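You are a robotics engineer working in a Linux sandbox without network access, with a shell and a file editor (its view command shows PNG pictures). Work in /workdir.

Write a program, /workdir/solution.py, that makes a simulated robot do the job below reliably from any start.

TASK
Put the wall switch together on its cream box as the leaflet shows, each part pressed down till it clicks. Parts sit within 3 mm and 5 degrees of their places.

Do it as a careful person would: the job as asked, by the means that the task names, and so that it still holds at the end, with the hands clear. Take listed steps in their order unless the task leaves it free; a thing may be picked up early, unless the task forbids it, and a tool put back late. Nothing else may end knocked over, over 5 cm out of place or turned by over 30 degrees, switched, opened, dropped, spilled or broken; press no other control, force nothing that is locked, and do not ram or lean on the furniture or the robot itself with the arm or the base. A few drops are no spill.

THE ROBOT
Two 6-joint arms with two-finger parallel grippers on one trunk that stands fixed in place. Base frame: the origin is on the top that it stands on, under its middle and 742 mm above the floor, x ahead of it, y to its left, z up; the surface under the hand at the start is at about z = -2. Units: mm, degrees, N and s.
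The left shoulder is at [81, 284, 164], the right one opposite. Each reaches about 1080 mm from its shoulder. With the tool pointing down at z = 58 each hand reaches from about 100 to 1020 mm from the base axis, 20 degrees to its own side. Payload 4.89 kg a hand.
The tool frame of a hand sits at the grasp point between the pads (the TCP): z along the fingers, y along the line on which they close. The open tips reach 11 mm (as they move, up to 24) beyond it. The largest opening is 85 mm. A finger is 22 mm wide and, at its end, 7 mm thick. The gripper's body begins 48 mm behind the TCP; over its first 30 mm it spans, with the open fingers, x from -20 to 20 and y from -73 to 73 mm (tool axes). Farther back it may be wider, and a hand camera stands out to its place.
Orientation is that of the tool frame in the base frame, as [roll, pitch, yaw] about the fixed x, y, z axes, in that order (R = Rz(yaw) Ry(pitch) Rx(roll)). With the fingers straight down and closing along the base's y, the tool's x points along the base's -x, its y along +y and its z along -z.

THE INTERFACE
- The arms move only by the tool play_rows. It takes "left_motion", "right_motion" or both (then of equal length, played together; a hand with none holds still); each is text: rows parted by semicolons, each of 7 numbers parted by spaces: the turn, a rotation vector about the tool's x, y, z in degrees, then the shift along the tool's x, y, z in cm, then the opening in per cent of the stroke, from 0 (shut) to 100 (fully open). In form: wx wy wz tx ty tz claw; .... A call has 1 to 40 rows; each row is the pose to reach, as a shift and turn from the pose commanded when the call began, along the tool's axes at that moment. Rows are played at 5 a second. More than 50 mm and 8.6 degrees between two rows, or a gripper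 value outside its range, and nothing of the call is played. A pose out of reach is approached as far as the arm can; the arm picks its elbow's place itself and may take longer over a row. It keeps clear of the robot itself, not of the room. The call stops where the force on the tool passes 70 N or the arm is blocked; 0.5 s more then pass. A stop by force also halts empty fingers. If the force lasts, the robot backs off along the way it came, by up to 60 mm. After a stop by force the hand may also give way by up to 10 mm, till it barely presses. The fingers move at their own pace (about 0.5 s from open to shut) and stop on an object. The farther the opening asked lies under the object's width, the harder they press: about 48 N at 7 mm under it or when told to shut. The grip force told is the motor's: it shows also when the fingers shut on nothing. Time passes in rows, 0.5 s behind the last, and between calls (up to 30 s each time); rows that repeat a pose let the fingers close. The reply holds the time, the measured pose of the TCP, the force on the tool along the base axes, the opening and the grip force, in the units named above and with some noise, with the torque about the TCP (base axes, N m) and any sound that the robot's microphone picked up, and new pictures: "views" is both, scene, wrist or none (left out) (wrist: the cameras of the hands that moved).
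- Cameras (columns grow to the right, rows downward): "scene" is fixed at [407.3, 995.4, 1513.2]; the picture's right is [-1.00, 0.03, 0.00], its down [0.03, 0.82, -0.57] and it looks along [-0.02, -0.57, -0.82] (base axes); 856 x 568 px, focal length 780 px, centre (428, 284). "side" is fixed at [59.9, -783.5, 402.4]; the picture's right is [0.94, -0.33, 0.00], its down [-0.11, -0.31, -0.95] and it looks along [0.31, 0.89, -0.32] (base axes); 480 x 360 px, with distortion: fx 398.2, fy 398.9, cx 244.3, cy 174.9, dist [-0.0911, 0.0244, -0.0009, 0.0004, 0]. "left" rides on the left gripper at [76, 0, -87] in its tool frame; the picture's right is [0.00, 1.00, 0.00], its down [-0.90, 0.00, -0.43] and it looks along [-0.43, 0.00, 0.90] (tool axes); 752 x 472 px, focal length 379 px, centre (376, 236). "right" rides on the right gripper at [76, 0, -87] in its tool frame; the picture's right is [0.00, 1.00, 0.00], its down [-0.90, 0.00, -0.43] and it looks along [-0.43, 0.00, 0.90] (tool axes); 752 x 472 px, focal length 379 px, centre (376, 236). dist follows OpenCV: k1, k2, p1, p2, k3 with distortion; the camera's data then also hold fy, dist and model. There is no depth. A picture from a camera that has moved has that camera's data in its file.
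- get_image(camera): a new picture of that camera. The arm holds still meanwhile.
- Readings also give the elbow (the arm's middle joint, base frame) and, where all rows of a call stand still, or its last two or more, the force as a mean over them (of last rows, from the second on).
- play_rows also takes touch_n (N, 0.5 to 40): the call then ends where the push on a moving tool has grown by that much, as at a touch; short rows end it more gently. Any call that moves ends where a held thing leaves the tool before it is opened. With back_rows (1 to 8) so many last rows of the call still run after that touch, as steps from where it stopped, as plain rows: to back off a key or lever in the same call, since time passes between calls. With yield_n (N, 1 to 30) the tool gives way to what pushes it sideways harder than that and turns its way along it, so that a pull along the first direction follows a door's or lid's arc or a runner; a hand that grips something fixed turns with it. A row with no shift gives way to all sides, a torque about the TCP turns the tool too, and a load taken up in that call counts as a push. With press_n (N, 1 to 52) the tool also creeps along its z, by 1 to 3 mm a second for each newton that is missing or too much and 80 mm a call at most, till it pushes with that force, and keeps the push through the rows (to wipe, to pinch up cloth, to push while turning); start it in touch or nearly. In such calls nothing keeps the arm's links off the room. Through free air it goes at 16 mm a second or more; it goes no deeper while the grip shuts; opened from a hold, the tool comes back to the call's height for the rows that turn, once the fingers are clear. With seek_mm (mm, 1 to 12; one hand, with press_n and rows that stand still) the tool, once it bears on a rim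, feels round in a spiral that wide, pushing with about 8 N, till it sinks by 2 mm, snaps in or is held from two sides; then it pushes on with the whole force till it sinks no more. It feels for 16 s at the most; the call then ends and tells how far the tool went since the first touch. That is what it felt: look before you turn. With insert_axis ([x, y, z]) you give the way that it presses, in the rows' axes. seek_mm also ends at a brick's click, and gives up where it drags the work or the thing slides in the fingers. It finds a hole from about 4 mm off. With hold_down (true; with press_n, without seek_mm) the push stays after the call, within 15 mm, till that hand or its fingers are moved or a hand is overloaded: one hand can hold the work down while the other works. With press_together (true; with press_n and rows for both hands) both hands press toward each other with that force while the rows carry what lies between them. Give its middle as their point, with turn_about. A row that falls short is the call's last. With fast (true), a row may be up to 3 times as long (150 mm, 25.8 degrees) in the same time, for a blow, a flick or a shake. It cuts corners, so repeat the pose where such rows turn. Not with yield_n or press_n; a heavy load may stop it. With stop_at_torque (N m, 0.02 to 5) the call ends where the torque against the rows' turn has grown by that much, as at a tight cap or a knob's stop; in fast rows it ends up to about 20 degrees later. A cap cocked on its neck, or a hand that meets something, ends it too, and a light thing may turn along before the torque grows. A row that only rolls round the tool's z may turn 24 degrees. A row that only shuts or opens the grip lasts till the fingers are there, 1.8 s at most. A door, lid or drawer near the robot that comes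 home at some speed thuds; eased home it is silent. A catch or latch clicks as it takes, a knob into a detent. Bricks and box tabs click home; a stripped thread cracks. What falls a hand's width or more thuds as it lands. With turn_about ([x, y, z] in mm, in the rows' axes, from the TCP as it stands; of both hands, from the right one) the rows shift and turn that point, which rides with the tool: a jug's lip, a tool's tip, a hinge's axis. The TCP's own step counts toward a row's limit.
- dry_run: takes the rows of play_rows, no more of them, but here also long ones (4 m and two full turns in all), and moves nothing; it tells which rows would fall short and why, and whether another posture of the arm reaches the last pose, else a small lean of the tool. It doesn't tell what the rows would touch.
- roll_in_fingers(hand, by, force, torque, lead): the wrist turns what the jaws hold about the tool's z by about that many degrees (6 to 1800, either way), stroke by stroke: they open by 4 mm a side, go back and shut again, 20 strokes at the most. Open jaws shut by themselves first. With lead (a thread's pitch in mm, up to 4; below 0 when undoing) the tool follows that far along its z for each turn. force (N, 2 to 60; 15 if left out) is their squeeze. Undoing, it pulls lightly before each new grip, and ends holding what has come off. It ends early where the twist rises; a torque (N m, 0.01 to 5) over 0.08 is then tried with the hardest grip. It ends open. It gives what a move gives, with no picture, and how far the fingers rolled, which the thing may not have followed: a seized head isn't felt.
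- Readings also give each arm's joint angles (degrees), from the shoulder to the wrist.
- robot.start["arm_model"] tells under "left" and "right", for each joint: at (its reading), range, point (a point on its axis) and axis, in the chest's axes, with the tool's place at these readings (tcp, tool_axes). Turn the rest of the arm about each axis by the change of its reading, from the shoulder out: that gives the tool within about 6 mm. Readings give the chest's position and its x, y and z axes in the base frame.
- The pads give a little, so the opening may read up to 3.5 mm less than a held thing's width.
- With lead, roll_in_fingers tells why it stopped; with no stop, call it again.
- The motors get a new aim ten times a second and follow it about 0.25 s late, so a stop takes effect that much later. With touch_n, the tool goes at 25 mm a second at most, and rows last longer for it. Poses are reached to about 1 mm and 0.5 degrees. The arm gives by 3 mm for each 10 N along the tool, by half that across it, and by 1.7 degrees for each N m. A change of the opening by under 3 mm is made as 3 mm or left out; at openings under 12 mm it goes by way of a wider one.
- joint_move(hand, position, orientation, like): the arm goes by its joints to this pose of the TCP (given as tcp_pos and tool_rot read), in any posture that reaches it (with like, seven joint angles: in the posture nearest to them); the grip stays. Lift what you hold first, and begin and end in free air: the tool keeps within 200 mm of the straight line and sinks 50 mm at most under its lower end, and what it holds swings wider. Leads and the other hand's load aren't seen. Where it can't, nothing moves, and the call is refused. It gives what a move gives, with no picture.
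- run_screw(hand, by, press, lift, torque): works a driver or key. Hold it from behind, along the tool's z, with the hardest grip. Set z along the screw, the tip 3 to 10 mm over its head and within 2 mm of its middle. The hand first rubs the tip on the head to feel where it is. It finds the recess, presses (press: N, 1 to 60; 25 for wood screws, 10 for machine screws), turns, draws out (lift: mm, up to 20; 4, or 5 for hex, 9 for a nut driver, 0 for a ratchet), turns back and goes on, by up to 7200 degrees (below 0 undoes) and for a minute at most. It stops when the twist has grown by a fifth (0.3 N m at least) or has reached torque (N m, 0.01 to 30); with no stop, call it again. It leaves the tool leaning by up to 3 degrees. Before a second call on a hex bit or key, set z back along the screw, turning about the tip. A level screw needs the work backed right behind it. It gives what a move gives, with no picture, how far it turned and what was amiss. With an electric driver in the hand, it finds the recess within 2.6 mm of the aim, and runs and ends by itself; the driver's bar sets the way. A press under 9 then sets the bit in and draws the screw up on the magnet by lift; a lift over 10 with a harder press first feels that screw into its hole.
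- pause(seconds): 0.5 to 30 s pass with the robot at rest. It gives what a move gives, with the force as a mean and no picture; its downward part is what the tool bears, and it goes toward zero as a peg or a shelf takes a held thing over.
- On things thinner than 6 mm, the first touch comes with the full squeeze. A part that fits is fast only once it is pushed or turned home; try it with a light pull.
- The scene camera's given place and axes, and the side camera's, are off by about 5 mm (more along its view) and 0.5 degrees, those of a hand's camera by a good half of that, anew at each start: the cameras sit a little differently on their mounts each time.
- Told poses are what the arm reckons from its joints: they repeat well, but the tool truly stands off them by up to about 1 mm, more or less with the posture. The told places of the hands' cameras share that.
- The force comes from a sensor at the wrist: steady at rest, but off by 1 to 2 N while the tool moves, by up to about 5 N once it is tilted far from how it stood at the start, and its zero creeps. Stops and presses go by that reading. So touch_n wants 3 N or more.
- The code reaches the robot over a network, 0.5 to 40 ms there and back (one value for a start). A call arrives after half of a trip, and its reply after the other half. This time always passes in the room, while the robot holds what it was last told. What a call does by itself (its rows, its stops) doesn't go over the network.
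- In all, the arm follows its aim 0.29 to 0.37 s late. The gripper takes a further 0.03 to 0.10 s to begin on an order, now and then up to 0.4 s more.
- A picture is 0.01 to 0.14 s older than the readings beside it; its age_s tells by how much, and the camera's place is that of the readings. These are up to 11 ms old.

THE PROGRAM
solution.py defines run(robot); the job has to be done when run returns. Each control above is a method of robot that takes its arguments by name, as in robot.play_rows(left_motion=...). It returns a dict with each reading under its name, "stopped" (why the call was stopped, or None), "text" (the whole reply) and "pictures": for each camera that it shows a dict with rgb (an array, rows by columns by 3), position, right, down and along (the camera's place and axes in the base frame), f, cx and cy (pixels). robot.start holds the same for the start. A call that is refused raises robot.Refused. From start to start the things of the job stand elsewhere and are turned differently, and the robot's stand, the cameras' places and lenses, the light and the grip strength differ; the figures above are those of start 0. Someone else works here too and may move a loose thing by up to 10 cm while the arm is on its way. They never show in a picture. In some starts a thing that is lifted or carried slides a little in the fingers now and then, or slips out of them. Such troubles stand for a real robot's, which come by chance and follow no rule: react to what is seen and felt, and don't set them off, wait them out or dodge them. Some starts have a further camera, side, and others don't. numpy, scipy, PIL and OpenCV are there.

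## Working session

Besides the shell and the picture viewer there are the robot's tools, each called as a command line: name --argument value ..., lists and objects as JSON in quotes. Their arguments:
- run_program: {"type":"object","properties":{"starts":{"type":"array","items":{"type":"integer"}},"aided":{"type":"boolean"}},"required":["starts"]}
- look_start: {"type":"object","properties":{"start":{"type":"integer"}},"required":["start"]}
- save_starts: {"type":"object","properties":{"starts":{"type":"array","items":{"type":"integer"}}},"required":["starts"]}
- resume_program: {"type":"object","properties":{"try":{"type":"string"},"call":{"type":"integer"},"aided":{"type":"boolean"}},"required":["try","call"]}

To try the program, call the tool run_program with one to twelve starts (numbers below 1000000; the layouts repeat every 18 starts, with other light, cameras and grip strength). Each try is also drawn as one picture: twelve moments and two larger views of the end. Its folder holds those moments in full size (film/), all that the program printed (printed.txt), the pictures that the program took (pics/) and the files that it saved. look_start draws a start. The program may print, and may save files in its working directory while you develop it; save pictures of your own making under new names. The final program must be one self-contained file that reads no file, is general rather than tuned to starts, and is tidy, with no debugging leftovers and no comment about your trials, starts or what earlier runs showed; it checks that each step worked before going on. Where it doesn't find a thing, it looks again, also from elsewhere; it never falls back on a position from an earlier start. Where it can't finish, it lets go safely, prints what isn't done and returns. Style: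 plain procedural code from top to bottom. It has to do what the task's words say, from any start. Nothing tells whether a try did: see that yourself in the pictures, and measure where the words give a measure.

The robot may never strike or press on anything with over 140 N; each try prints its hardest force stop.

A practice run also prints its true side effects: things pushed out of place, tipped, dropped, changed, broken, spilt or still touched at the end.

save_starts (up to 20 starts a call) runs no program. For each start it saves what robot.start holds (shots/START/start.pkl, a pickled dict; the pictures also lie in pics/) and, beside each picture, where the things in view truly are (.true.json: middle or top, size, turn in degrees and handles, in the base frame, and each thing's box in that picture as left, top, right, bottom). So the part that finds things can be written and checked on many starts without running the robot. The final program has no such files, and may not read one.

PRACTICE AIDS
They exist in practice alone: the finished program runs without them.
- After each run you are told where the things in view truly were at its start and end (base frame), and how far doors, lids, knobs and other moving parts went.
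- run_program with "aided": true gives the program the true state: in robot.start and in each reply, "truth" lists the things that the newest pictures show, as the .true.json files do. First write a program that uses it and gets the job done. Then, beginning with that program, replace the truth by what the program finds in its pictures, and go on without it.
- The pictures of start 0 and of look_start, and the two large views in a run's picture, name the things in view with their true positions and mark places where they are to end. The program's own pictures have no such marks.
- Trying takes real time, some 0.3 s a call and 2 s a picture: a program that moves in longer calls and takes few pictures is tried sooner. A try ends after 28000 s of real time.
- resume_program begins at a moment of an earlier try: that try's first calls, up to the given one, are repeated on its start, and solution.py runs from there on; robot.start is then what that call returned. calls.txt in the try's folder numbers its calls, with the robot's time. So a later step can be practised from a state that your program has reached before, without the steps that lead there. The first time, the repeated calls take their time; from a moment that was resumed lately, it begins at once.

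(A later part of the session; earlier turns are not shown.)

```bash
cd /workdir && cat dev/src/50_vision.py dev/src/60_finding.py
```

```text
# ---------------------------------------------------------------- seeing

# How well a brightness, relative to the bench round it, suits each colour of plastic.
TONES = {"white": ((-0.7, -0.2, 0.2), (0, 0.5, 1)),
         "grey": ((-1.0, -0.45, 0.12, 0.42), (0.2, 1, 1, 0)),
         "black": ((-0.35, 0.25), (1, 0))}
BATCH = 400  # so many poses are rated at a time, to spare memory


def ramp(values, zero, one):
    return np.clip((values - zero) / (one - zero), 0, 1)


def smooth(image, sigma):
    return cv2.GaussianBlur(image, (0, 0), sigma)


def pixels(view, points):
    """Where points, given in the camera's frame, lie in its picture."""
    return points[..., :2] / np.maximum(points[..., 2:], 1) * view["f"] + view["centre"]


def sample(image, spots):
    """The image's values at a two-dimensional array of spots; zero outside it."""
    return cv2.remap(image, spots.astype(np.float32), None, cv2.INTER_LINEAR)


def share_seen(view, points):
    """What share of these points, given in the base frame, a view has in plain sight."""
    return sample(view["free"], pixels(view, apply(inv(view["place"]), [points]))).mean()


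def chroma(rgb):
    light = np.log(smooth(rgb.astype(np.float32), 1.0) + 6)
    return light[..., ::2] - light[..., 1:2]


def strokes(image):
    """Thin edges, each pixel holding its strength times the cosine and sine of twice its direction."""
    along_x, along_y = (cv2.Sobel(image, -1, dx, 1 - dx, scale=1 / 8) for dx in (1, 0))
    xx, yy, xy = (np.einsum("ijk,ijk->ij", a, b) for a, b in ((along_x,) * 2, (along_y,) * 2, (along_x, along_y)))
    strength, twice = np.sqrt(np.hypot(xx - yy, 2 * xy)), np.arctan2(2 * xy, xx - yy)
    spots = np.dstack(np.meshgrid(*(np.arange(size, dtype=np.float32) for size in strength.shape[::-1])))
    across = np.dstack([np.cos(twice / 2), np.sin(twice / 2)])
    crest = (strength >= sample(strength, spots + across)) & (strength > sample(strength, spots - across))
    return -np.dstack([np.cos(twice), np.sin(twice)]) * (crest * ramp(strength, 0.02, 0.08))[..., None]


def plain_view(picture, mount):
    """A picture prepared for matching edges."""
    axes = Rotation.from_matrix(np.column_stack([picture[axis] for axis in ("right", "down", "along")]))
    image = smooth(picture["rgb"].astype(np.float32), 0.6)
    return {"place": pose(axes.as_matrix(), picture["position"]) @ mount, "f": np.float32(picture["f"]),
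            "centre": np.float32([picture["cx"] - 0.5, picture["cy"] - 0.5]), "image": image,
            "strokes": strokes(np.log(image + 25)), "free": np.ones(image.shape[:2], np.uint8)}


def learn_colours(pictures):
    """The hues that one camera gives to colourless things, the board and the bench, and the board's darkness."""
    hues = np.vstack([chroma(picture["rgb"])[::6, ::6].reshape(-1, 2) for picture in pictures])
    light = np.log(np.concatenate([picture["rgb"][::6, ::6, 1].ravel() for picture in pictures]) + 15.0)
    centres = np.array([(-0.03, 0.0), (-0.36, 0.0), np.percentile(hues, (70, 30), axis=0).diagonal()])
    for _ in range(6):
        nearest = norm(hues[:, None] - centres, axis=2).argmin(1)
        centres = np.array([np.median(hues[nearest == k], axis=0) if (nearest == k).any() else centres[k]
                            for k in range(3)])
    darker = np.median(light[nearest == 2]) - np.median(light[nearest == 1]) if (nearest == 1).any() else 0.4
    return centres, darker


def add_colours(view, picture, centres, darker):
    """Adds maps of what is teal, what is colourless, and how bright each spot is for the light it lies in."""
    shares = (chroma(picture["rgb"]) - np.float32(centres[0])) @ np.float32(inv(centres[1:] - centres[0]))
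    teal, wood = ramp(shares[..., 0], 0.35, 0.6), ramp(shares[..., 1], 0.2, 0.4)
    light = np.log(view["image"][..., 1] + 15)
    bench = teal + ramp(shares[..., 1], 0.6, 0.8)
    sums = np.dstack([bench * (light + np.float32(darker) * (teal - 0.5)), bench])
    sums = smooth(cv2.resize(sums, None, fx=1 / 8, fy=1 / 8, interpolation=cv2.INTER_AREA), 5)
    sums += 0.01 * sums.mean((0, 1)) + 1e-9
    view.update(teal=teal, colourless=(1 - teal) * (1 - wood),
                tone=light - cv2.resize(sums[..., 0] / sums[..., 1], light.shape[::-1]))


def colour_map(view, colour):
    if colour in TONES:
        return view["colourless"] * np.interp(view["tone"], *TONES[colour]).astype(np.float32)
    return view[colour] if colour else np.zeros(view["free"].shape, np.float32)


def hulls(place, blocks):
    """Cuboids as clouds of points in the base frame."""
    return [apply(place, block_skin(corners, 40)) for corners in blocks]


def without(views, clouds, margin=1):
    """The views with all that these convex clouds of points cover taken out of account."""
    result = []
    for view in views:
        free, to_camera = view["free"].copy(), inv(view["place"])
        for cloud in clouds:
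            points = apply(to_camera, cloud)
            points = points[points[:, 2] > 15]
            if len(points) > 2:
                hull = cv2.convexHull(np.rint(pixels(view, points)).astype(np.int32))
                cv2.fillConvexPoly(free, hull, 0)
                cv2.polylines(free, [hull], True, 0, 2 * margin + 1)
        result.append({**view, "free": free})
    return result


def layered(views, colour, blur):
    """The views, each with an image that holds its edges and one colour, blurred, and what is in sight."""
    result = []
    for view in views:
        edges = smooth(view["strokes"], blur) * np.float32(2.5 * blur)
        edges /= np.maximum(1, np.hypot(edges[..., :1], edges[..., 1:]))
        free = view["free"].astype(np.float32)
        layers = np.dstack([edges, smooth(colour_map(view, colour), blur / 2), free]) * free[..., None]
        result.append({**view, "layers": layers})
    return result


def unexplained(views, shape, place):
    """The views without the edges of a known thing, as far as they show them: what lies on that thing stays in."""
    result = []
    for view in views:
        seen, step = inv(view["place"]) @ place, shape["edges"][:, 1] * (0.5 + shape["radius"] / 200)
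        pieces = pixels(view, apply(seen, np.stack([shape["edges"][:, 0] + s * step for s in SIDES], axis=1)))
        twice = 2 * np.arctan2(*(pieces[:, 1] - pieces[:, 0]).T[::-1])
        values = sample(layered([view], None, 1.5)[0]["layers"], pieces.mean(1)[None])[0]
        found = values[:, 0] * np.cos(twice) + values[:, 1] * np.sin(twice)
        pieces = np.rint(pieces[np.minimum(found, np.convolve(found, [0.2] * 5, "same")) > 0.35]).astype(np.int32)
        band = int(5 * view["f"] / max(inv(seen)[2, 3], 130))
        result.append({**view, "free": cv2.polylines(view["free"].copy(), list(pieces), False, 0, 2),
                       "colourless": cv2.polylines(view["colourless"].copy(), list(pieces), False, 0, band)})
    return result


def in_sight(shape, view, seen):
    """Which of these poses, given in the camera's frame, put the thing at least partly into the picture."""
    middle = seen[:, :3, :3] @ shape["middle"] + seen[:, :3, 3]
    return (np.abs(middle[:, :2]) < middle[:, 2:] * view["centre"] / view["f"] + shape["radius"]).all(1)


def rate(shape, views, places, whole=False):
    """How well the layered views show a thing at each pose, from 0 to 1; with whole, most of it must be in sight."""
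    if len(places) > BATCH:
        return np.concatenate([rate(shape, views, places[k:k + BATCH], whole) for k in range(0, len(places), BATCH)])
    hits, weights = np.zeros((2, len(places), 3))
    share = np.zeros(len(places))
    edges = shape["splits"][1]
    for view in views:
        seen = (inv(view["place"]) @ places).astype(np.float32)
        rows = np.flatnonzero(in_sight(shape, view, seen))
        if not len(rows):
            continue
        turns, shifts = seen[rows, :3, :3].transpose(0, 2, 1), seen[rows, :3, 3]
        eyes = -np.einsum("nij,nj->ni", turns, shifts) - shape["middle"]
        points, along = shape["samples"] @ turns + shifts[:, None], shape["along"] @ turns
        values = sample(view["layers"], pixels(view, points))
        weight = shape["counts"][np.argmax(eyes @ DIRECTIONS.T, axis=1)] * values[..., 3]
        depthward = along[..., 2] / np.maximum(points[:, :edges, 2], 1)
        x, y = (along[..., k] - points[:, :edges, k] * depthward for k in (0, 1))
        length = np.hypot(x, y) + 1e-6
        found = values[..., 2]
        found[:, :edges] = (values[:, :edges, 0] * (x * x - y * y) + values[:, :edges, 1] * 2 * x * y) / length ** 2
        weight[:, :edges] *= length
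        hits[rows] += np.add.reduceat(found * weight, shape["splits"], axis=1)
        weights[rows] += np.add.reduceat(weight, shape["splits"], axis=1)
        share[rows] = np.maximum(share[rows], values[..., 3].mean(1))
    on_edge, inside, rim = (hits / (weights + 0.15 * np.add.reduceat(shape["counts"].mean(0), shape["splits"]))).T
    scores = 0.6 * on_edge + 0.4 * (inside - rim) if shape["colour"] else on_edge
    return scores * ramp(share, 0.1, 0.7) if whole else scores


def nudged(places, steps):
    """Poses turned about their own origins by the first three numbers of a step and shifted by the rest."""
    result = np.array(np.broadcast_to(places, (len(steps), 4, 4)))
    result[:, :3, :3] = Rotation.from_rotvec(steps[:, :3], degrees=True).as_matrix() @ result[:, :3, :3]
    result[:, :3, 3] += steps[:, 3:]
    return result


def nearest_edges(view, spots, across, reach):
    """How far along across the nearest clear edge lies from each spot, and how clear it is."""
    offsets = np.arange(-reach - 1, reach + 1.01, 0.5)
    track = spots[:, None] + offsets[:, None] * across[:, None]
    profile = sum(sample(view["image"], track + k * across[:, None, ::-1] * (1, -1)) for k in (-1.5, 0, 1.5)) / 3
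    slope = norm(profile[:, 2:] - profile[:, :-2], axis=2) / (profile.mean((1, 2))[:, None] + 25)
    before, peak, after, offsets = slope[:, :-2], slope[:, 1:-1], slope[:, 2:], offsets[2:-2]
    merit = (peak > before) * (peak >= after) * np.minimum(peak, 0.25) ** 0.7 * np.exp(-1.4 * (offsets / reach) ** 2)
    best = np.arange(len(spots)), merit.argmax(1)
    between = (before[best] - after[best]) / np.minimum(before[best] - 2 * peak[best] + after[best], -1e-6)
    return offsets[best[1]] + np.clip(between, -1, 1) / 4, (merit[best] > 0) * ramp(peak[best], 0.025, 0.1)


def fit(shape, views, place, spread, reaches=(5, 4, 3, 2, 2)):
    """Draws a pose onto the edges in the views; spread tells how freely it may turn and shift."""
    total, start = np.zeros(6), place
    firmness = np.maximum(spread, 1e-3) ** -2.0
    for reach in reaches:
        rows = []
        for view in views:
            seen = inv(view["place"]) @ place
            points = apply(seen, shape["edges"][:, 0])
            shown = np.flatnonzero(sample(view["free"], pixels(view, points)[None])[0] * (points[:, 2] > 15))
            own = shape["edges"][shown, 0]
            shown = shown[~ray_hits(own, inv(seen)[:3, 3] - own, shape["blocks"], -0.6)]
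            if len(shown) < 5:
                continue
            points = points[shown]
            spots = pixels(view, points)
            along = pixels(view, points + shape["edges"][shown, 1] @ seen[:3, :3].T) - spots
            across = along[:, ::-1] * (1, -1) / (norm(along, axis=1, keepdims=True) + 1e-9)
            depthward = -np.sum(across * points[:, :2], axis=1) / points[:, 2]
            pull = np.column_stack([across, depthward]) * view["f"] / points[:, 2:] @ view["place"][:3, :3].T
            twist = np.radians(np.cross(shape["edges"][shown, 0] @ place[:3, :3].T, pull))
            rows.append(np.column_stack([twist, pull, *nearest_edges(view, spots, across, reach)]))
        if not rows:
            break
        rows, step = np.vstack(rows), np.zeros(6)
        effect, offset, clear = rows[:, :6], rows[:, 6], rows[:, 7]
        for share in (0.6, 0.6, 0.25, 0.25, 0.25):
            weight = clear / (1 + ((offset - effect @ step) / (share * reach)) ** 2) ** 2 / 2
            step = np.linalg.solve(effect.T * weight @ effect + np.diag(firmness),
                                   effect.T @ (weight * offset) - firmness * total)
        total += step
        place = nudged(start, total[None])[0]
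    return place


def distinct(shape, places, scores, count):
    """The best poses, leaving out those that fill nearly the same room as a better one."""
    chosen, outlines = [], np.zeros((0, len(shape["corners"]), 3))
    for place in places[np.argsort(-scores)[:20 * count]]:
        twins = [apply(place @ yawed(angle), shape["corners"]) for angle in (0, 180)]
        if all((np.abs(outlines - twin).max((1, 2)) > 3).all() for twin in twins):
            chosen.append(place)
            outlines = np.vstack([outlines, twins[:1]])
        if len(chosen) == count:
            break
    return np.array(chosen)


def search(shape, views, starts, spread, blur=3.0, count=40, whole=False):
    """The pose near any of the starts at which the views show a thing best, and how well they do."""
    random, spread, places = np.random.default_rng(0), np.array(spread, float), np.array(starts)
    views = [view for view in views if in_sight(shape, view, inv(view["place"]) @ places).any()]
    coarse, fine = layered(views, shape["colour"], blur), layered(views, shape["colour"], 1.0)
    places = distinct(shape, places, rate(shape, coarse, places, whole), count)
    for scale in (1, 1, 0.6, 0.35):
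        steps = random.normal(size=(len(places), 30, 6)) * spread * scale
        steps[:, 0] = 0
        trials = nudged(np.repeat(places, 30, axis=0), steps.reshape(-1, 6))
        scores = rate(shape, coarse, trials, whole).reshape(-1, 30)
        places, scores = trials[30 * np.arange(len(places)) + scores.argmax(1)], scores.max(1)
    places = np.array([fit(shape, views, place, spread) for place in distinct(shape, places, scores, count // 5 + 1)])
    best = places[rate(shape, fine, places, whole).argmax()]
    others = [fit(shape, views, place, spread) for place in nudged(best, random.normal(size=(4, 6)) * spread / 2)]
    places = np.array([fit(shape, views, best, spread, (2, 2))] + others)
    scores = rate(shape, fine, places, whole)
    return places[scores.argmax()], scores.max()


def find_mount(pictures, tool):
    """How a camera truly sits against its told place, from where it sees the pads of its open fingers."""
    views = [plain_view(picture, np.eye(4)) for picture in pictures]
    face, tip = OPEN / 2, 10.4
    pad = np.array([[(-11, 0, -30), (-11, 0, -4)], [(-7, 0, 0), (7, 0, 0)], [(11, 1, -3.3), (11, 6, -3.3)],
                    [(11, 6.43, -36), (11, 6.43, -4)], [(11, 1.31, -36), (11, 1.31, -4)],
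                    [(11, 2, -37.6), (11, 6.5, -37.6)]]) + (0, face, tip)
    lines = apply(inv(views[-1]["place"]) @ tool, np.vstack([pad, pad * (1, -1, 1)]))
    shifts = grid(*[np.arange(-12.5, 12.6, 1.25)] * 3)
    place, score = search(make_shape(None, [block(1, 1, -9, -8)], lines),
                          [{**view, "place": np.eye(4)} for view in views],
                          [pose(at=shift) for shift in shifts], (0.25, 0.25, 0.25, 0.7, 0.7, 0.7))
    return inv(place), score


# ---------------------------------------------------------------- finding the things

# The ways each part may come to rest, as turns from upright; the likelier ones are named more often.
MODULE_RESTS = [(0, 0, 0)] * 2 + [(0, 90, 0)] * 4 + [(90, 0, 0), (0, 180, 0)]
RESTS = {"cover": [(0, 0, 0)], "frame": [(0, 0, 0)], "outlet": MODULE_RESTS, "mechanism": MODULE_RESTS,
         "rocker": [(0, 0, 0)] * 3 + [(0, 35, 0), (25, 0, 0), (0, 90, 0), (0, 180, 0)]}
# The match from which on a part counts as seen.
SURE = {"cover": 0.5, "frame": 0.5, "outlet": 0.5, "mechanism": 0.47, "rocker": 0.55}


def link_cloud(start, end, radius):
    """Points round a link of an arm."""
    return (np.linspace(start, end, 8)[:, None] + (radius + 4) * DIRECTIONS[::8]).reshape(-1, 3)


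def make_view(job, hand, reading):
    """A hand camera's picture, calibrated, with its colours sorted and the robot itself blanked out."""
    picture = reading["pictures"][hand]
    view = plain_view(picture, job["mount"][hand])
    add_colours(view, picture, *job["colours"][hand])
    clouds = hulls(tool_pose(reading, hand), hand_blocks(reading[hand + "_gripper_width"])[:-4])
    clouds += [cloud for place, blocks in STAND for cloud in hulls(place, blocks)]
    clouds += [link_cloud(*link) for arm in HANDS for link in arm_forward(arm, joints_of(reading, arm))[1]]
    return without([view], clouds)[0]


def clouds_of(things):
    return [cloud for kind, place in things for cloud in hulls(place, SHAPES[kind]["blocks"])]


def built(job):
    """The box and the parts that sit in it."""
    return [("box", job["box"])] + [(kind, job["box"] @ seat) for kind, seat in job["done"]]


def assembly(job):
    """The shape of the box with the parts that are in it so far."""
    pieces = [("box", pose())] + job["done"]
    blocks, lines = (np.vstack([DRAWINGS[kind][k] + seat[:3, 3] for kind, seat in pieces]) for k in (1, 2))
    return make_shape(None, blocks, lines[~ray_hits(lines.mean(1), UP, blocks, -0.6, 0, 1e4)])


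def singled_out(job, views, part=None):
    """The views without the floor, the leaflet, the edges of the assembly and all known loose parts but one."""
    stand = apply(job["leaflet"] @ pose((-60, 0, 0)), block_skin(block(424, 200, -6, 0, y=100), 40))
    clouds = clouds_of((other["kind"], other["place"]) for other in job["loose"] if other is not part)
    clouds += [np.vstack(clouds_of([("leaflet", job["leaflet"])]) + [stand])]
    clouds += [grid(np.arange(-835, -34, 40), np.arange(-1200, 1201, 40), [job["bench"]])]
    return unexplained(unexplained(without(views, clouds), assembly(job), job["box"]), SHAPES["board"], job["board"])


def off_box(job, views):
    """The views without the box, its nest and what is built into it."""
    return without(views, clouds_of(built(job)) + hulls(job["board"], SHAPES["board"]["blocks"][1:5]))


def beside_box(job, points):
    """How far outside the outline of the box these points lie."""
    return (np.abs(apply(inv(job["box"]), points)[..., :2]) - (58, 36)).max(-1)


def scattered(place, spread, count):
    """Poses spread evenly, by so much either way, round one."""
    return nudged(place, np.random.default_rng(0).uniform(-1, 1, (count, 6)) * spread)


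def find_board(views):
    starts = scattered(yawed(-90, (220, -20, 3)), (0, 0, 28, 100, 190, 8), 12000)
    rough = search(SHAPES["board"], views, starts, (0, 0, 1, 4, 8, 3), 8)[0]
    return search(SHAPES["board"], views, scattered(rough, (0, 0, 1, 4, 20, 6), 2000), (0, 0, 0.3, 2, 2, 2))


def find_leaflet(job, views):
    foot = yawed(-90, (370, -20, job["bench"] + 5.5)) @ pose((60, 0, 0))
    rough = search(SHAPES["leaflet"], views, scattered(foot, (0, 0, 35, 110, 220, 0), 9000), (0, 0, 1, 4, 8, 0), 8)[0]
    return search(SHAPES["leaflet"], views, scattered(rough, (0, 0, 1, 5, 20, 0), 1000), (0, 0, 0.3, 2, 2, 0))


def darkness(views, place, marks, beside):
    """How much darker marks on a part's face are than points beside them, in each view that shows them."""
    found = []
    for view in views:
        seen = inv(view["place"]) @ place
        eye = inv(seen)[:3, 3] - marks[0]
        where = pixels(view, apply(seen, [marks, beside]))
        if eye[2] > 0.45 * norm(eye) and sample(view["free"], where).all():
            dark, light = sample(view["image"], where)[..., 0].mean(1)
            found.append(np.log((light + 10) / (dark + 10)))
    return found


def right_way_round(kind, views, place):
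    """Settles by a part's marks what its outline leaves open: the outlet's side, the rocker's face."""
    if kind == "outlet":
        middle_hole = grid((1.9, 2.5), (-0.6, 0.6), [19.5])
        if sum(darkness(views, place, middle_hole, middle_hole * (-1, 1, 1))) < 0:
            return place @ yawed(180)
    if kind == "rocker" and abs(place[2, 2]) > 0.5:
        faces = [place, place @ pose((180, 0, 0), (0, 0, 5))]
        upper, lower = sorted(faces, key=lambda face: -face[2, 2])
        dashes = [value for s in SIDES
                  for value in darkness(views, upper, *(grid((-2, 0, 2), [y * s], [6.5]) for y in (16, 13)))]
        return upper if np.median(dashes or [1]) > 0.06 else lower
    return place


def small_steps(kind):
    """A spread of turns and shifts that move a part's corners by a couple of mm."""
    return np.array([150 / SHAPES[kind]["radius"]] * 3 + [2] * 3)


def likely_spots(shape, views, xs, ys, z, count):
    """Spots drawn from a level grid, mostly where the views show a thing's colour."""
    spots, sums = grid(xs, ys, [z]), np.zeros((len(xs), len(ys), 2), np.float32)
    for view in views:
        where = pixels(view, apply(inv(view["place"]), spots)).reshape(len(xs), len(ys), 2)
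        sums += sample(np.dstack([colour_map(view, shape["colour"]) * view["free"], view["free"]]), where)
    odds = smooth(sums[..., 0] / (sums[..., 1] + 0.3), shape["radius"] / 9).ravel().astype(float) ** 3 + 1e-12
    return spots[np.random.default_rng(0).choice(len(spots), count, p=odds / odds.sum())]


def hunt(kind, views, spots, tilt, hints):
    """The pose, resting on one of the spots or near a hinted pose, at which the views best show a part; how well."""
    shape, random, count = SHAPES[kind], np.random.default_rng(1), len(spots)
    rests = np.array([pose(turn) for turn in RESTS[kind]])[random.integers(len(RESTS[kind]), size=count)]
    starts = nudged(rests, random.normal(size=(count, 6)) * (tilt, tilt, 0, 0, 0, 0) * small_steps(kind))
    starts = nudged(starts, random.uniform(-180, 180, (count, 6)) * (0, 0, 1, 0, 0, 0))
    starts[:, :3, 3] = spots - np.outer((starts[:, 2, :3] @ shape["corners"].T).min(1), UP)
    place, score = search(shape, views, np.concatenate([starts] + hints), small_steps(kind), 4 if hints else 3,
                          count // 150, True)
    return right_way_round(kind, views, place), score


def in_seat(job, kind, views, middle):
    """The best match for a part that has sunk into a seat, where the assembly hides much of it."""
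    shape, screens = SHAPES[kind], assembly(job)["blocks"] - middle - 2 * UP
    shown = np.array([~ray_hits(shape["samples"], toward, screens, 0, 0, 1e4) for toward in DIRECTIONS])
    shape = {**shape, "blocks": np.vstack([shape["blocks"], screens]), "counts": shape["counts"] * shown}
    steps, seat = small_steps(kind), job["box"] @ pose(at=middle)
    level = search(shape, views, scattered(shifted(seat, UP), steps / 2, 300), steps / 8, 2, 5)
    askew = search(shape, views, scattered(shifted(seat, 5 * UP), 2.5 * steps, 3000), steps / 2, 3, 20)
    place, score = max((level[0], level[1] + 0.08), askew, key=lambda match: match[1])
    return right_way_round(kind, views, place), score


def on_box(job, kind, views, hints):
    """The best match for a part that lies on the box or leans against it."""
    shape, (x, y, z), random = SHAPES[kind], job["box"][:3, 3], np.random.default_rng(2)
    spots = likely_spots(shape, views, np.arange(x - 90, x + 90, 3), np.arange(y - 110, y + 110, 3), z, 24000)
    over = beside_box(job, spots) < random.uniform(-15, 15, len(spots))
    spots[:, 2] += np.where(over, random.uniform(-15, 18, len(spots)), random.uniform(-44, -20, len(spots)))
    place, score = hunt(kind, views, spots, 3.5, hints)
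    inside = apply(inv(job["box"]) @ place, shape["samples"][slice(*shape["splits"][1:])])
    return place, score * (ray_hits(inside, UP, assembly(job)["blocks"], 0, 0, 0.1).mean() < 0.35)


def open_seats(job, kind):
    """The middles of the seats that a part of this kind may have fallen into."""
    taken = [seat[0, 3] for other, seat in job["done"] if other == kind]
    bays = {"mechanism": (-24, 0, 24), "rocker": (-24, 24)}.get(kind, [0])
    return [(bay, 0, dict(STEPS)[kind][2]) for bay in bays if bay not in taken and kind == STEPS[len(job["done"])][0]]


def locate(job, kind, views, last_seen=None):
    """The best match for a part on the bench or, failing that, at the box."""
    shape, bare = SHAPES[kind], off_box(job, views)
    hints = [] if last_seen is None else [[last_seen], scattered(last_seen, 1.5 * small_steps(kind), 500)]
    spots = likely_spots(shape, bare, np.arange(-50, 560, 3), np.arange(-600, 600, 3), job["bench"] + 20, 6000)
    spots[:, 2] = job["bench"] + np.random.default_rng(2).uniform(0, 9, len(spots))
    place, score = hunt(kind, bare, spots, 1.3, hints)
    if score > SURE[kind] and beside_box(job, place[:3, 3]) > shape["radius"] + 10:
        return place, score
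    matches = [in_seat(job, kind, views, middle) for middle in open_seats(job, kind)]
    return max((place, score), on_box(job, kind, views, hints), *matches, key=lambda match: match[1])
```

```bash
cd /workdir && cat dev/src/70_planning.py
```

```text
# ---------------------------------------------------------------- planning

# Where each part can be gripped: the axis that the fingers close along, and the piece between them.
# A part is put in by the first of its grips; the others serve to turn it or to fetch it out of a tight spot.
GRIPS = {"frame": [(0, block(25.4, 34, -7.5, 7.5))],
         "mechanism": [(1, block(22, 45, -4, 16)), (0, block(22, 45, -4, 16)), (2, block(19, 38, -16, 16))],
         "outlet": [(1, block(22, 45, -7.8, 19.5)), (0, block(22, 45, -7.8, 19.5)), (2, block(19, 38, -19.5, 19.5))],
         "rocker": [(1, block(22, 44.8, -0.5, 6.5)), (0, block(22, 44.8, -0.5, 6.5))],
         "cover": [(1, block(104, 74.6, -6, 6.5))] + [(1, block(56, 14.4, -1.5, 6.5, y=30 * s)) for s in SIDES]
         + [(0, block(23.4, 32, -1.5, 6.5, x=47.3 * s)) for s in SIDES]}
DEPTHS = {"frame": (9, 6), "mechanism": (8, 12, 16, 20), "outlet": (8, 12, 16, 20),
          "rocker": (4, 5.5, 8, 10, 12), "cover": (5, 8)}
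SKEWS = (0, -9, 9, -17, 17)
BERTH = 30.0  # the robot keeps its fingers about this far from the bases and shoulders of its arms


def make_solids(bodies, links=()):
    """Cuboids and round links, packed for measuring distances."""
    rows = [(apply(place, (low + high) / 2), place[:3, :3], (high - low) / 2, 0)
            for place, blocks in bodies for low, high in np.array(blocks, float)]
    rows += [((start + end) / 2, np.linalg.svd([end - start])[2].T, (norm(end - start) / 2, 0, 0), radius)
             for start, end, radius in links]
    return [np.array(column, float) for column in zip(*rows)]


def distances(solids, points):
    """The signed distance of each solid from each point."""
    centres, turns, halves, radii = solids
    beyond = np.abs((points - centres[:, None]) @ turns) - halves[:, None]
    return norm(np.maximum(beyond, 0), axis=2) + np.minimum(beyond.max(2), 0) - radii[:, None]


def touches(solids, points, margin):
    """Whether any of the points comes within margin of a solid."""
    middle = points.mean(0, keepdims=True)
    near = distances(solids, middle)[:, 0] < norm(points - middle, axis=1).max() + margin
    return near.any() and distances([column[near] for column in solids], points).min() < margin


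def surroundings(job, other_joints, hand, leaving_out=None):
    """All that one arm must keep clear of. Until the things are found, it keeps well above them."""
    bodies = STAND + [(np.eye(4), [block(600, 3000, 740, 1500, x=680)]
                       + [block(1500, 500, -50, 290, y=890 * s) for s in SIDES])]
    if job["box"] is None:
        bodies += [(np.eye(4), [block(3000, 3000, -50, 110), block(600, 3000, 0, 270, x=640)])]
    else:
        things = [("board", job["board"])] + built(job)
        things += [(part["kind"], part["place"]) for part in job["loose"] if part is not leaving_out]
        bodies += [(place, SHAPES[kind]["blocks"]) for kind, place in things]
        bodies += [(np.eye(4), [block(3000, 3000, -200, job["bench"])]),
                   (job["leaflet"], [block(456, 224, -170, 3, y=108), block(456, 310, -10, 3, y=155)])]
    parked, links = arm_forward(OTHER[hand], other_joints)
    return make_solids(bodies + [(parked, [block(165, 150, -150, 25, x=24)])], links)


@functools.lru_cache(maxsize=None)
def hand_points(width):
    """Points on the hand in groups, each with the room it gets beyond that asked for the fingertips."""
    blocks = hand_blocks(width)
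    groups = [(blocks[0:8:2], 3.5, 0), (blocks[1:8:2], 3.5, 0), (blocks[8:-5], 10, 2), (blocks[-5:], 14, 5)]
    return [(np.vstack([block_skin(corners, spacing) for corners in group]), extra) for group, spacing, extra in groups]


def hand_clear(solids, tool, width, margin):
    return not any(touches(solids, apply(tool, points), margin + extra) for points, extra in hand_points(round(width)))


def posture(job, hand, tool):
    """The joint angles for a tool pose, or None if it is out of reach or like one that the hand failed to get to."""
    if any(remoteness(tool, refused) < 40 for refused in job["refused"][hand]):
        return None
    return arm_inverse(hand, tool)


def is_clear(job, solids, hand, tool, width, margin, load=None):
    """Whether the arm can stand at this pose, with the points of load in its hand, and touch nothing."""
    joints = posture(job, hand, tool)
    if joints is None or not hand_clear(solids, tool, width, margin):
        return False
    links = arm_forward(hand, joints)[1]
    own = make_solids([], links[:5])
    shoulders = make_solids([], links[:2] + arm_forward(OTHER[hand], PARKED)[1][:2])
    if any(touches(shoulders, apply(tool, points), BERTH) for points, _ in hand_points(round(width))[:3]):
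        return False
    if load is not None and any(touches(group, apply(tool, load), margin) for group in (solids, own)):
        return False
    return hand_clear(own, tool, width, 0) and not any(
        touches(solids, np.linspace(start, end, 12), radius + room)
        for (start, end, radius), room in zip(links[3:], (15, 30, 25, 20, 8)))


@functools.lru_cache(maxsize=None)
def grasps_of(kind):
    """Ways to hold a part: the tool's pose in the part's frame, the width, the area held, and if fit to put it in."""
    result = []
    for number, (axis, corners) in enumerate(GRIPS[kind]):
        low, high = np.array(corners, float)
        face = grid(*[[0] if k == axis else np.arange(0.25, high[k] - low[k], 0.5) - (high[k] - low[k]) / 2
                      for k in range(3)])
        closing, width = np.eye(3)[axis], high[axis] - low[axis]
        asides = (0, -10, 10, -22, 22, -36, 36) if kind == "cover" else (0, -4, 4, -9, 9, -15, 15)
        for angle, depth, aside in itertools.product(range(0, 360, 10), DEPTHS[kind], asides):
            ahead = pose(closing * angle)[:3, :3] @ ((1, 0, 0) if axis == 2 else -UP)
            across = np.cross(closing, ahead)
            tips = ahead * ((face @ ahead).min() - 0.25 + depth) + across * aside
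            area = 0.25 * np.sum(((face - tips) @ ahead < 0) & (np.abs((face - tips) @ across) < 10))
            if area >= (28 if kind == "rocker" else 60):
                tcp = (low + high) / 2 + tips - ahead * fingertip(width)
                tool = pose(np.column_stack([across, closing, ahead]), tcp)
                final = number == 0 and angle == 0 and depth <= 12 and abs(aside) <= asides[2]
                flaw = 4000 / area + abs(aside) * (3 if final else 0.5) + 25 * bool(number)
                for skew, turn in itertools.product(SKEWS if aside == 0 or kind == "rocker" else [0], (0, 180)):
                    askew = pose(at=fingertip(width) * UP) @ pose((skew, 0, 0)) @ yawed(turn, -fingertip(width) * UP)
                    result.append({"tool": tool @ askew, "width": width, "flaw": flaw + 4 * abs(skew),
                                   "final": final and not skew})
    return result


def lean_of(tool):
    return angle_between(tool[:3, 2], -UP)


def strain(joints, before):
    """How awkward a posture is, and how far from the one before."""
    return (max(0, abs(joints[2] - 90) - 55) + max(0, abs(joints[4] - 90) - 50) + max(0, abs(joints[5]) - 150)
            + np.abs(joints - before).max() / 12)


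def backed_off(tool, by):
    """A pose above a grasp, reached by sliding in the plane of the pads."""
    way = UP - tool[:3, 1] * tool[2, 1]
    return shifted(tool, by * way / norm(way))


def can_reach_in(job, solids, hand, tool, width, margin):
    """Whether open fingers can get from above to a grasp, or away from it."""
    return all(is_clear(job, solids, hand, backed_off(tool, by), width, margin) for by in (0, 55, 7, 16, 30))


def picks(job, part, place, gap, final, rest=None):
    """The ways to pick a part up at place, best first; with rest, those that also let it be laid down that way."""
    options = []
    for grasp in grasps_of(part["kind"]):
        tool = place @ grasp["tool"]
        leans = np.array([lean_of(tool), 0 if rest is None else lean_of(rest @ grasp["tool"])])
        if leans.max() < 64 and (grasp["final"] or not final):
            for hand in HANDS:
                joints = posture(job, hand, tool)
                if joints is not None:
                    cost = grasp["flaw"] + np.sum(leans ** 2) / 40 + strain(joints, joints_of(job["reading"], hand))
                    options.append((cost + 8 * (hand != job["hand"]), hand, grasp))
    others = {hand: surroundings(job, PARKED, hand, part) for hand in HANDS}
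    itself = make_solids([(place, SHAPES[part["kind"]]["blocks"])])
    for _, hand, grasp in sorted(options, key=lambda option: option[0]):
        tool, opening = place @ grasp["tool"], min(OPEN, grasp["width"] + 2 * gap)
        if (hand_clear(others[hand], tool, grasp["width"], gap / 3) and hand_clear(itself, tool, opening, 1.5)
                and can_reach_in(job, others[hand], hand, tool, opening, gap / 3)):
            yield {**grasp, "hand": hand, "opening": opening, "margin": gap / 3}


def ways_round(kind):
    """The turns at which a part is right in its seat."""
    return (0,) if kind == "outlet" else (0, 180)


def seat_for(job, part, hold, seat):
    """The pose of a part in its seat, whichever way round this hold can put it there; else None."""
    hand, solids = hold["hand"], surroundings(job, PARKED, hold["hand"], part)
    options = []
    for turn in ways_round(part["kind"]):
        place = job["box"] @ seat @ yawed(turn)
        tool = shifted(place @ hold["tool"], 2 * UP)
        if can_reach_in(job, solids, hand, tool, min(OPEN, hold["width"] + 8), 0):
            options.append((strain(posture(job, hand, tool), joints_of(job["reading"], hand)), turn))
    return seat @ yawed(min(options)[1]) if options else None


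def free_places(job, part, rest):
    """Poses on open, level ground where a part can be laid down in this attitude."""
    corners = apply(rest, SHAPES[part["kind"]]["corners"])
    spots = grid(np.arange(90, 440, 15), np.arange(-360, 361, 15), [job["bench"] + 4])
    off_board = (np.abs(apply(inv(job["board"]), spots)[:, :2]) - (345, 55)).max(1)
    size = np.abs(corners[:, :2]).max()
    solids = surroundings(job, PARKED, "left", part)
    walls = [column[solids[2][:, 0] < 340] for column in solids]
    room = distances(walls, spots + 8 * UP).min(0) - size
    cost = norm(spots - part["place"][:3, 3], axis=1) / 8 + np.maximum(0, 55 - room)
    cost[(room < 22) | ((off_board > -27) & (off_board < size + 10))] = np.inf
    spots[:, 2] = job["bench"] + 8 * (off_board < 0) - corners[:, 2].min()
    result = []
    while np.isfinite(cost.min()) and len(result) < 250:
        best = cost.argmin()
        result += [(cost[best], yawed(yaw, spots[best]) @ rest) for yaw in range(0, 360, 20)]
        cost[norm(spots - spots[best], axis=1) < 50] = np.inf
    return result


def lay_downs(job, part, hold, places):
    """Those of the places at which this hold can lay a part down and let go, best first."""
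    hand, solids = hold["hand"], surroundings(job, PARKED, hold["hand"], part)
    opening, margin = min(OPEN, hold["width"] + 12), hold["margin"]
    before = arm_inverse(hand, part["place"] @ hold["tool"])
    options = []
    for cost, place in places:
        joints = posture(job, hand, place @ hold["tool"])
        if joints is not None:
            options.append((cost + 2 * strain(joints, joints if before is None else before), place))
    for _, place in sorted(options, key=lambda option: option[0])[:60]:
        tool = place @ hold["tool"]
        if hand_clear(solids, tool, hold["width"], margin) and can_reach_in(job, solids, hand, tool, opening, margin):
            yield place


def plan(job, part, place, seat, moves=3, gaps=(6, 3)):
    """How to pick a part up at place, and where to take it: its seat, or else a place from which that gets easier.

    The hold that is returned has that pose under "seat" or, if the part has to be laid down first, under "via".
    """
    for gap in gaps:
        for hold in picks(job, part, place, gap, True):
            way_round = seat_for(job, part, hold, seat)
            if way_round is not None:
                return {**hold, "seat": way_round}
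    rolls = [roll for roll in (0, 1, -1, 2) if abs(roll) < moves and (0, 90 * abs(roll), 0) in RESTS[part["kind"]]]
    for roll, gap in itertools.product(rolls, gaps):
        rest = pose((0, 90 * roll, 0))
        places = free_places(job, part, rest)
        for hold in itertools.islice(picks(job, part, place, gap, False, rest), 25):
            for via in itertools.islice(lay_downs(job, part, hold, places), 4):
                if plan(job, part, via, seat, abs(roll), gaps[:1]):
                    return {**hold, "via": via}
                places = [(cost, other) for cost, other in places if remoteness(other, via) > 60]
    return None
```

```bash
cd /workdir && cat dev/src/80_moving.py
```

```text
# ---------------------------------------------------------------- moving and feeling

HOVER = 55.0
GIVE = 0.36  # mm that the arm yields for each newton that it presses with


def here(job):
    return tool_pose(job["reading"], job["hand"])


def read(job, name):
    return job["reading"][job["hand"] + "_" + name]


def listen(job, reply):
    """Counts the parts that are latched: each one snaps as it latches, and pops if it comes free again."""
    heard = str(reply.get("heard"))
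    job["latched"] += ("snap" in heard or "click" in heard) - ("pop" in heard)
    return reply


def clicked(job):
    """Whether the part that is being worked on has latched."""
    return job["latched"] > len(job["done"])


def note(job, reply):
    job["reading"] = {**job["reading"], **listen(job, reply)}


def motion(job, start, poses):
    """The rows that take the working hand from start through these poses."""
    claw = np.clip(100 * job["width"] / OPEN, 0, 100)
    rows = [(*turn_of(step), *step[:3, 3] / 10, claw) for step in inv(start) @ poses]
    return {job["hand"] + "_motion": "; ".join(" ".join("%.4f" % value for value in row) for row in rows)}


def play(job, poses, rehearse=False, **options):
    """Takes the working hand through poses. Tells why it didn't get through them, or None if it did."""
    rows, stopped = [here(job)], None
    for place in poses:
        rows += line(rows[-1], place, 46, 8.3)
    while len(rows) > 1 and not stopped:
        count = 1
        while count < min(40, len(rows) - 1) and apart(rows[0], rows[count])[1] < 150:
            count += 1
        order, rows = motion(job, rows[0], rows[1:count + 1]), rows[count:]
        if rehearse and "would fall short: row" in listen(job, job["robot"].dry_run(**order))["text"]:
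            return "out of reach"
        note(job, job["robot"].play_rows(**order, **options))
        stopped = job["reading"]["stopped"]
    return stopped


def set_width(job, width):
    job["width"] = min(width, OPEN)
    play(job, [here(job)] * 4)


def rule_out(job, goal, reason):
    """Gives up on a pose of the working hand, and keeps further plans away from it."""
    job["refused"][job["hand"]].append(goal)
    raise RuntimeError("the %s hand %s %s" % (job["hand"], reason, goal[:3, 3].round()))


def feel_to(job, goal, step=5.0):
    """Moves straight to a pose, the slower the shorter the step. Tells whether a touch ended the move."""
    touched = bool(play(job, line(here(job), goal, step, step) + [goal], touch_n=5))
    if not touched and apart(here(job), goal)[0] > 4:
        rule_out(job, goal, "can't reach")
    return touched


def check_hold(job):
    """Makes sure that the part in the hand, if there is one, is still between the fingers."""
    hold = job["held"]
    if hold and abs(read(job, "gripper_width") - hold["width"]) > 4:
        job["held"] = None
        place = hold["part"]["place"] = here(job) @ inv(hold["tool"])
        place[2, 3] = job["bench"] + 15 if beside_box(job, place[:3, 3]) > 0 else job["box"][2, 3] + 10
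        raise RuntimeError("the %s is not in the fingers" % hold["part"]["kind"])


def room_for(job):
    """What the working arm has to keep clear of as things stand, and the points of the part that it carries."""
    hand, hold = job["hand"], job["held"]
    solids = surroundings(job, joints_of(job["reading"], OTHER[hand]), hand, hold and hold["part"])
    return solids, apply(inv(hold["tool"]), SHAPES[hold["part"]["kind"]]["skin"]) if hold else None


def detours(start, goal):
    """Lists of poses to go by on the way from start to goal, the short ways first."""
    yield []
    for rise in (0, 35, 80, 140, 220):
        top = max(start[2, 3], goal[2, 3]) + rise
        yield [shifted(start, rise * UP), shifted(goal, rise * UP)]
        yield [shifted(end, (top - end[2, 3]) * UP) for end in (start, goal)]
    random = np.random.default_rng(0)
    for middle in scattered(pose(at=(250, 0, 300)) @ DOWN, (20, 20, 120, 130, 400, 130), 200):
        first, last = (shifted(end, random.uniform((-50, -50, 10), (50, 50, 130))) for end in (start, goal))
        yield [first, middle, last]


def clear_ways(job, goal):
    """Ways for the working hand to a pose on which it stays well away from everything."""
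    hand, start, (solids, load) = job["hand"], here(job), room_for(job)
    for detour in detours(start, goal):
        corners = [joints_of(job["reading"], hand)] + [arm_inverse(hand, place) for place in detour + [goal]]
        if any(corner is None for corner in corners):
            continue
        way = [place for a, b in zip(corners, corners[1:]) if np.abs(a - b).max() > 0.3 for place in swing(hand, a, b)]
        leeways = [min(remoteness(place, end) for end in (start, goal)) for place in way]
        if all(leeway < 15 or is_clear(job, solids, hand, place, job["width"], min(14, leeway / 4), load)
               for place, leeway in zip(way, leeways)):
            yield way + [goal]


def travel(job, goal):
    """Takes the working hand through free air to a pose, and makes sure that it got there."""
    for attempt in range(5):
        for way in list(itertools.islice(clear_ways(job, goal), 1 + attempt ** 2))[-1:]:
            play(job, way, rehearse=True)
        check_hold(job)
        if max(apart(here(job), goal)) < 4:
            return
    rule_out(job, goal, "finds no way to")


def use(job, hand):
    """Makes a hand the working one, with the other one parked."""
    job["width"] = OPEN
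    if hand != job["hand"]:
        travel(job, arm_forward(job["hand"], PARKED)[0])
        job["hand"] = hand


def press(job, unloaded, most, floor=-np.inf):
    """Pushes down ever harder, till a click, that force or that height, and eases off. Tells how low it came."""
    for _ in range(18):
        lacking = most - (read(job, "ft_force")[2] - unloaded)
        if clicked(job) or lacking < 2 or here(job)[2, 3] < floor:
            break
        play(job, [shifted(here(job), -np.clip(lacking * GIVE, 1.5, 3) * UP)] * 2)
    lowest, force = here(job)[2, 3], read(job, "ft_force")[2] - unloaded
    if force > 3:
        play(job, [shifted(here(job), GIVE * force * UP)] * 2)
    return lowest


def let_go(job, gap):
    """Opens the fingers by so much either side and draws the hand up and away."""
    hold, job["held"] = job["held"], None
    hold["part"]["place"] = here(job) @ inv(hold["tool"])
    set_width(job, read(job, "gripper_width") + 2 * gap)
    play(job, line(here(job), backed_off(here(job), HOVER), 12))


# ---------------------------------------------------------------- looking about

CAMERA, GAZE = np.array([76.0, 0, -87]), np.array([-0.43, 0, 0.903])
SURVEY = [(270, 400, 380), (220, 290, 350), (270, 180, 380), (220, 60, 350)]


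def snap(job):
    note(job, job["robot"].get_image(camera=job["hand"]))
    return job["reading"]


def glance(job):
    return make_view(job, job["hand"], snap(job))


def viewpoint(job, target, distance, earlier):
    """A pose from which the working hand's camera sees a point well, from another side than in the earlier views."""
    hand, solids, options = job["hand"], room_for(job)[0], []
    for yaw, pitch, roll in itertools.product(range(0, 360, 15), (-14, 0, 12, 25, 42), (0, -22, 22)):
        turn = yawed(yaw) @ pose((roll, pitch, 0)) @ DOWN
        tool, gaze = shifted(turn, target - apply(turn, CAMERA + distance * GAZE)), apply(turn, GAZE)
        joints = posture(job, hand, tool)
        if joints is not None and all(angle_between(gaze, view["place"][:3, 2]) > 28 for view in earlier):
            slant = max(0, angle_between(gaze, -UP) - 30)
            options.append((strain(joints, joints_of(job["reading"], hand)) + lean_of(tool) / 10 + slant / 3, tool))
    options.sort(key=lambda option: option[0])
    sight = np.linspace(CAMERA, CAMERA + (distance - 65) * GAZE, 14)
    for load, (_, tool) in itertools.product((sight, None), options):
        if is_clear(job, solids, hand, tool, OPEN, 16, load):
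            return tool
    return None


def look_at(job, target, distance=185):
    """Views of a point from two sides, taken by the working hand or, if that can't get there, by the other one."""
    views = []
    for hand in (job["hand"], OTHER[job["hand"]]):
        use(job, hand)
        for _ in range(5):
            tool = viewpoint(job, target, distance, views) if len(views) < 2 else None
            if tool is None:
                break
            with contextlib.suppress(RuntimeError):
                travel(job, tool)
                views.append(glance(job))
        if views:
            break
    return views


def survey(job):
    """Views of the whole bench from high up, from new places each time. The first ones calibrate the cameras."""
    views, level = [], pose((0, 25, 0)) @ DOWN
    aside = np.random.default_rng(job["surveys"]).uniform(-1, 1, 3) * (50, 60, 30) * bool(job["surveys"])
    job["surveys"] += 1
    for hand in (job["hand"], OTHER[job["hand"]]):
        use(job, hand)
        job["width"], readings = OPEN, []
        for eye in (SURVEY + aside) * (1, HANDS[hand], 1):
            tool = shifted(level, eye - apply(level, CAMERA))
            if is_clear(job, room_for(job)[0], hand, tool, OPEN, 5):
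                travel(job, tool)
                readings.append(snap(job))
        if hand not in job["mount"]:
            pictures = [reading["pictures"][hand] for reading in readings]
            job["mount"][hand] = find_mount(pictures, tool_pose(readings[-1], hand))[0]
            job["colours"][hand] = learn_colours(pictures)
        views += [make_view(job, hand, reading) for reading in readings]
    return views


def measure_box(job, views):
    """Measures where the box stands: about as before, or farther off if it doesn't show there."""
    shape = assembly(job)
    for spread, count in (((0, 0, 1.5, 3, 3, 2), 500), ((0, 0, 12, 20, 20, 5), 12000)):
        starts = np.concatenate([[job["box"]], scattered(job["box"], spread, count)])
        place, score = search(shape, views, starts, (0, 0, 0.3, 1, 1, 1), 3, 10)
        if score > 0.33:
            job["box"] = place
            break


def box_follows(job, grasped_at):
    """Whether the box has come along with the hand since that stood at a pose."""
    shape, views = assembly(job), [glance(job)]
    stays, follows = (search(shape, views, scattered(place, 4, 600), np.ones(6), 3, 5)[1]
                      for place in (job["box"], here(job) @ inv(grasped_at) @ job["box"]))
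    return follows > stays + 0.1


def find_fixtures(job, views):
    """Finds the board, the box and the leaflet in a survey, and measures the first two from close by."""
    board, board_score = find_board(views)
    job["bench"] = board[2, 3] - 8
    box, box_score = search(SHAPES["box"], views, [board @ pose(at=(0, 0, 36))], (0, 0, 0.5, 1, 1, 1), 2, 1)
    leaflet, leaflet_score = find_leaflet(job, without(views, clouds_of([("box", box)])))
    if min(board_score, box_score, leaflet_score) < 0.35:
        raise RuntimeError("the board, its box and the leaflet don't all show")
    job.update(board=board, box=box, leaflet=leaflet)
    close = look_at(job, box[:3, 3])
    job["box"] = search(SHAPES["box"], close, scattered(box, (0, 0, 1, 4, 4, 5), 600), (0, 0, 0.3, 1, 1, 1), 3, 10)[0]
    close = without(close, clouds_of(built(job)))
    starts = scattered(board, (0, 0, 0, 3, 3, 5), 300)
    job["board"] = search(SHAPES["board"], close, starts, (0, 0, 0.1, 1, 1, 1), 3, 5)[0]
    job["bench"] = job["board"][2, 3] - 8


def missing(job):
    """The kinds of the parts that are neither in the box nor known to lie anywhere, the large ones first."""
    kinds = [kind for kind, _ in STEPS[len(job["done"]):]]
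    for part in job["loose"]:
        kinds.remove(part["kind"])
    return sorted(kinds, key=list(RESTS).index)


def forget(job, part):
    job["loose"] = [other for other in job["loose"] if other is not part]


def review(job, views, wanted=None):
    """Brings the list of loose parts up to date with what these views show."""
    for part in sorted(job["loose"], key=lambda part: part is wanted):
        kind, shape, own = part["kind"], SHAPES[part["kind"]], off_box(job, singled_out(job, views, part))
        if part is wanted:
            part["place"], score = locate(job, kind, singled_out(job, views, part), part["place"])
        elif any(share_seen(view, apply(part["place"], shape["skin"])) > 0.9 for view in own):
            starts = scattered(part["place"], 2 * small_steps(kind), 400)
            place, score = search(shape, own, starts, small_steps(kind), 3, 5)
            part["place"] = right_way_round(kind, own, place)
        else:
            continue
        if score < SURE[kind] - job["lenience"]:
            forget(job, part)
    for kind in missing(job):
        place, score = locate(job, kind, singled_out(job, views))
        if score > SURE[kind] - job["lenience"]:
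            job["loose"].append({"kind": kind, "place": place, "setbacks": 0})
```

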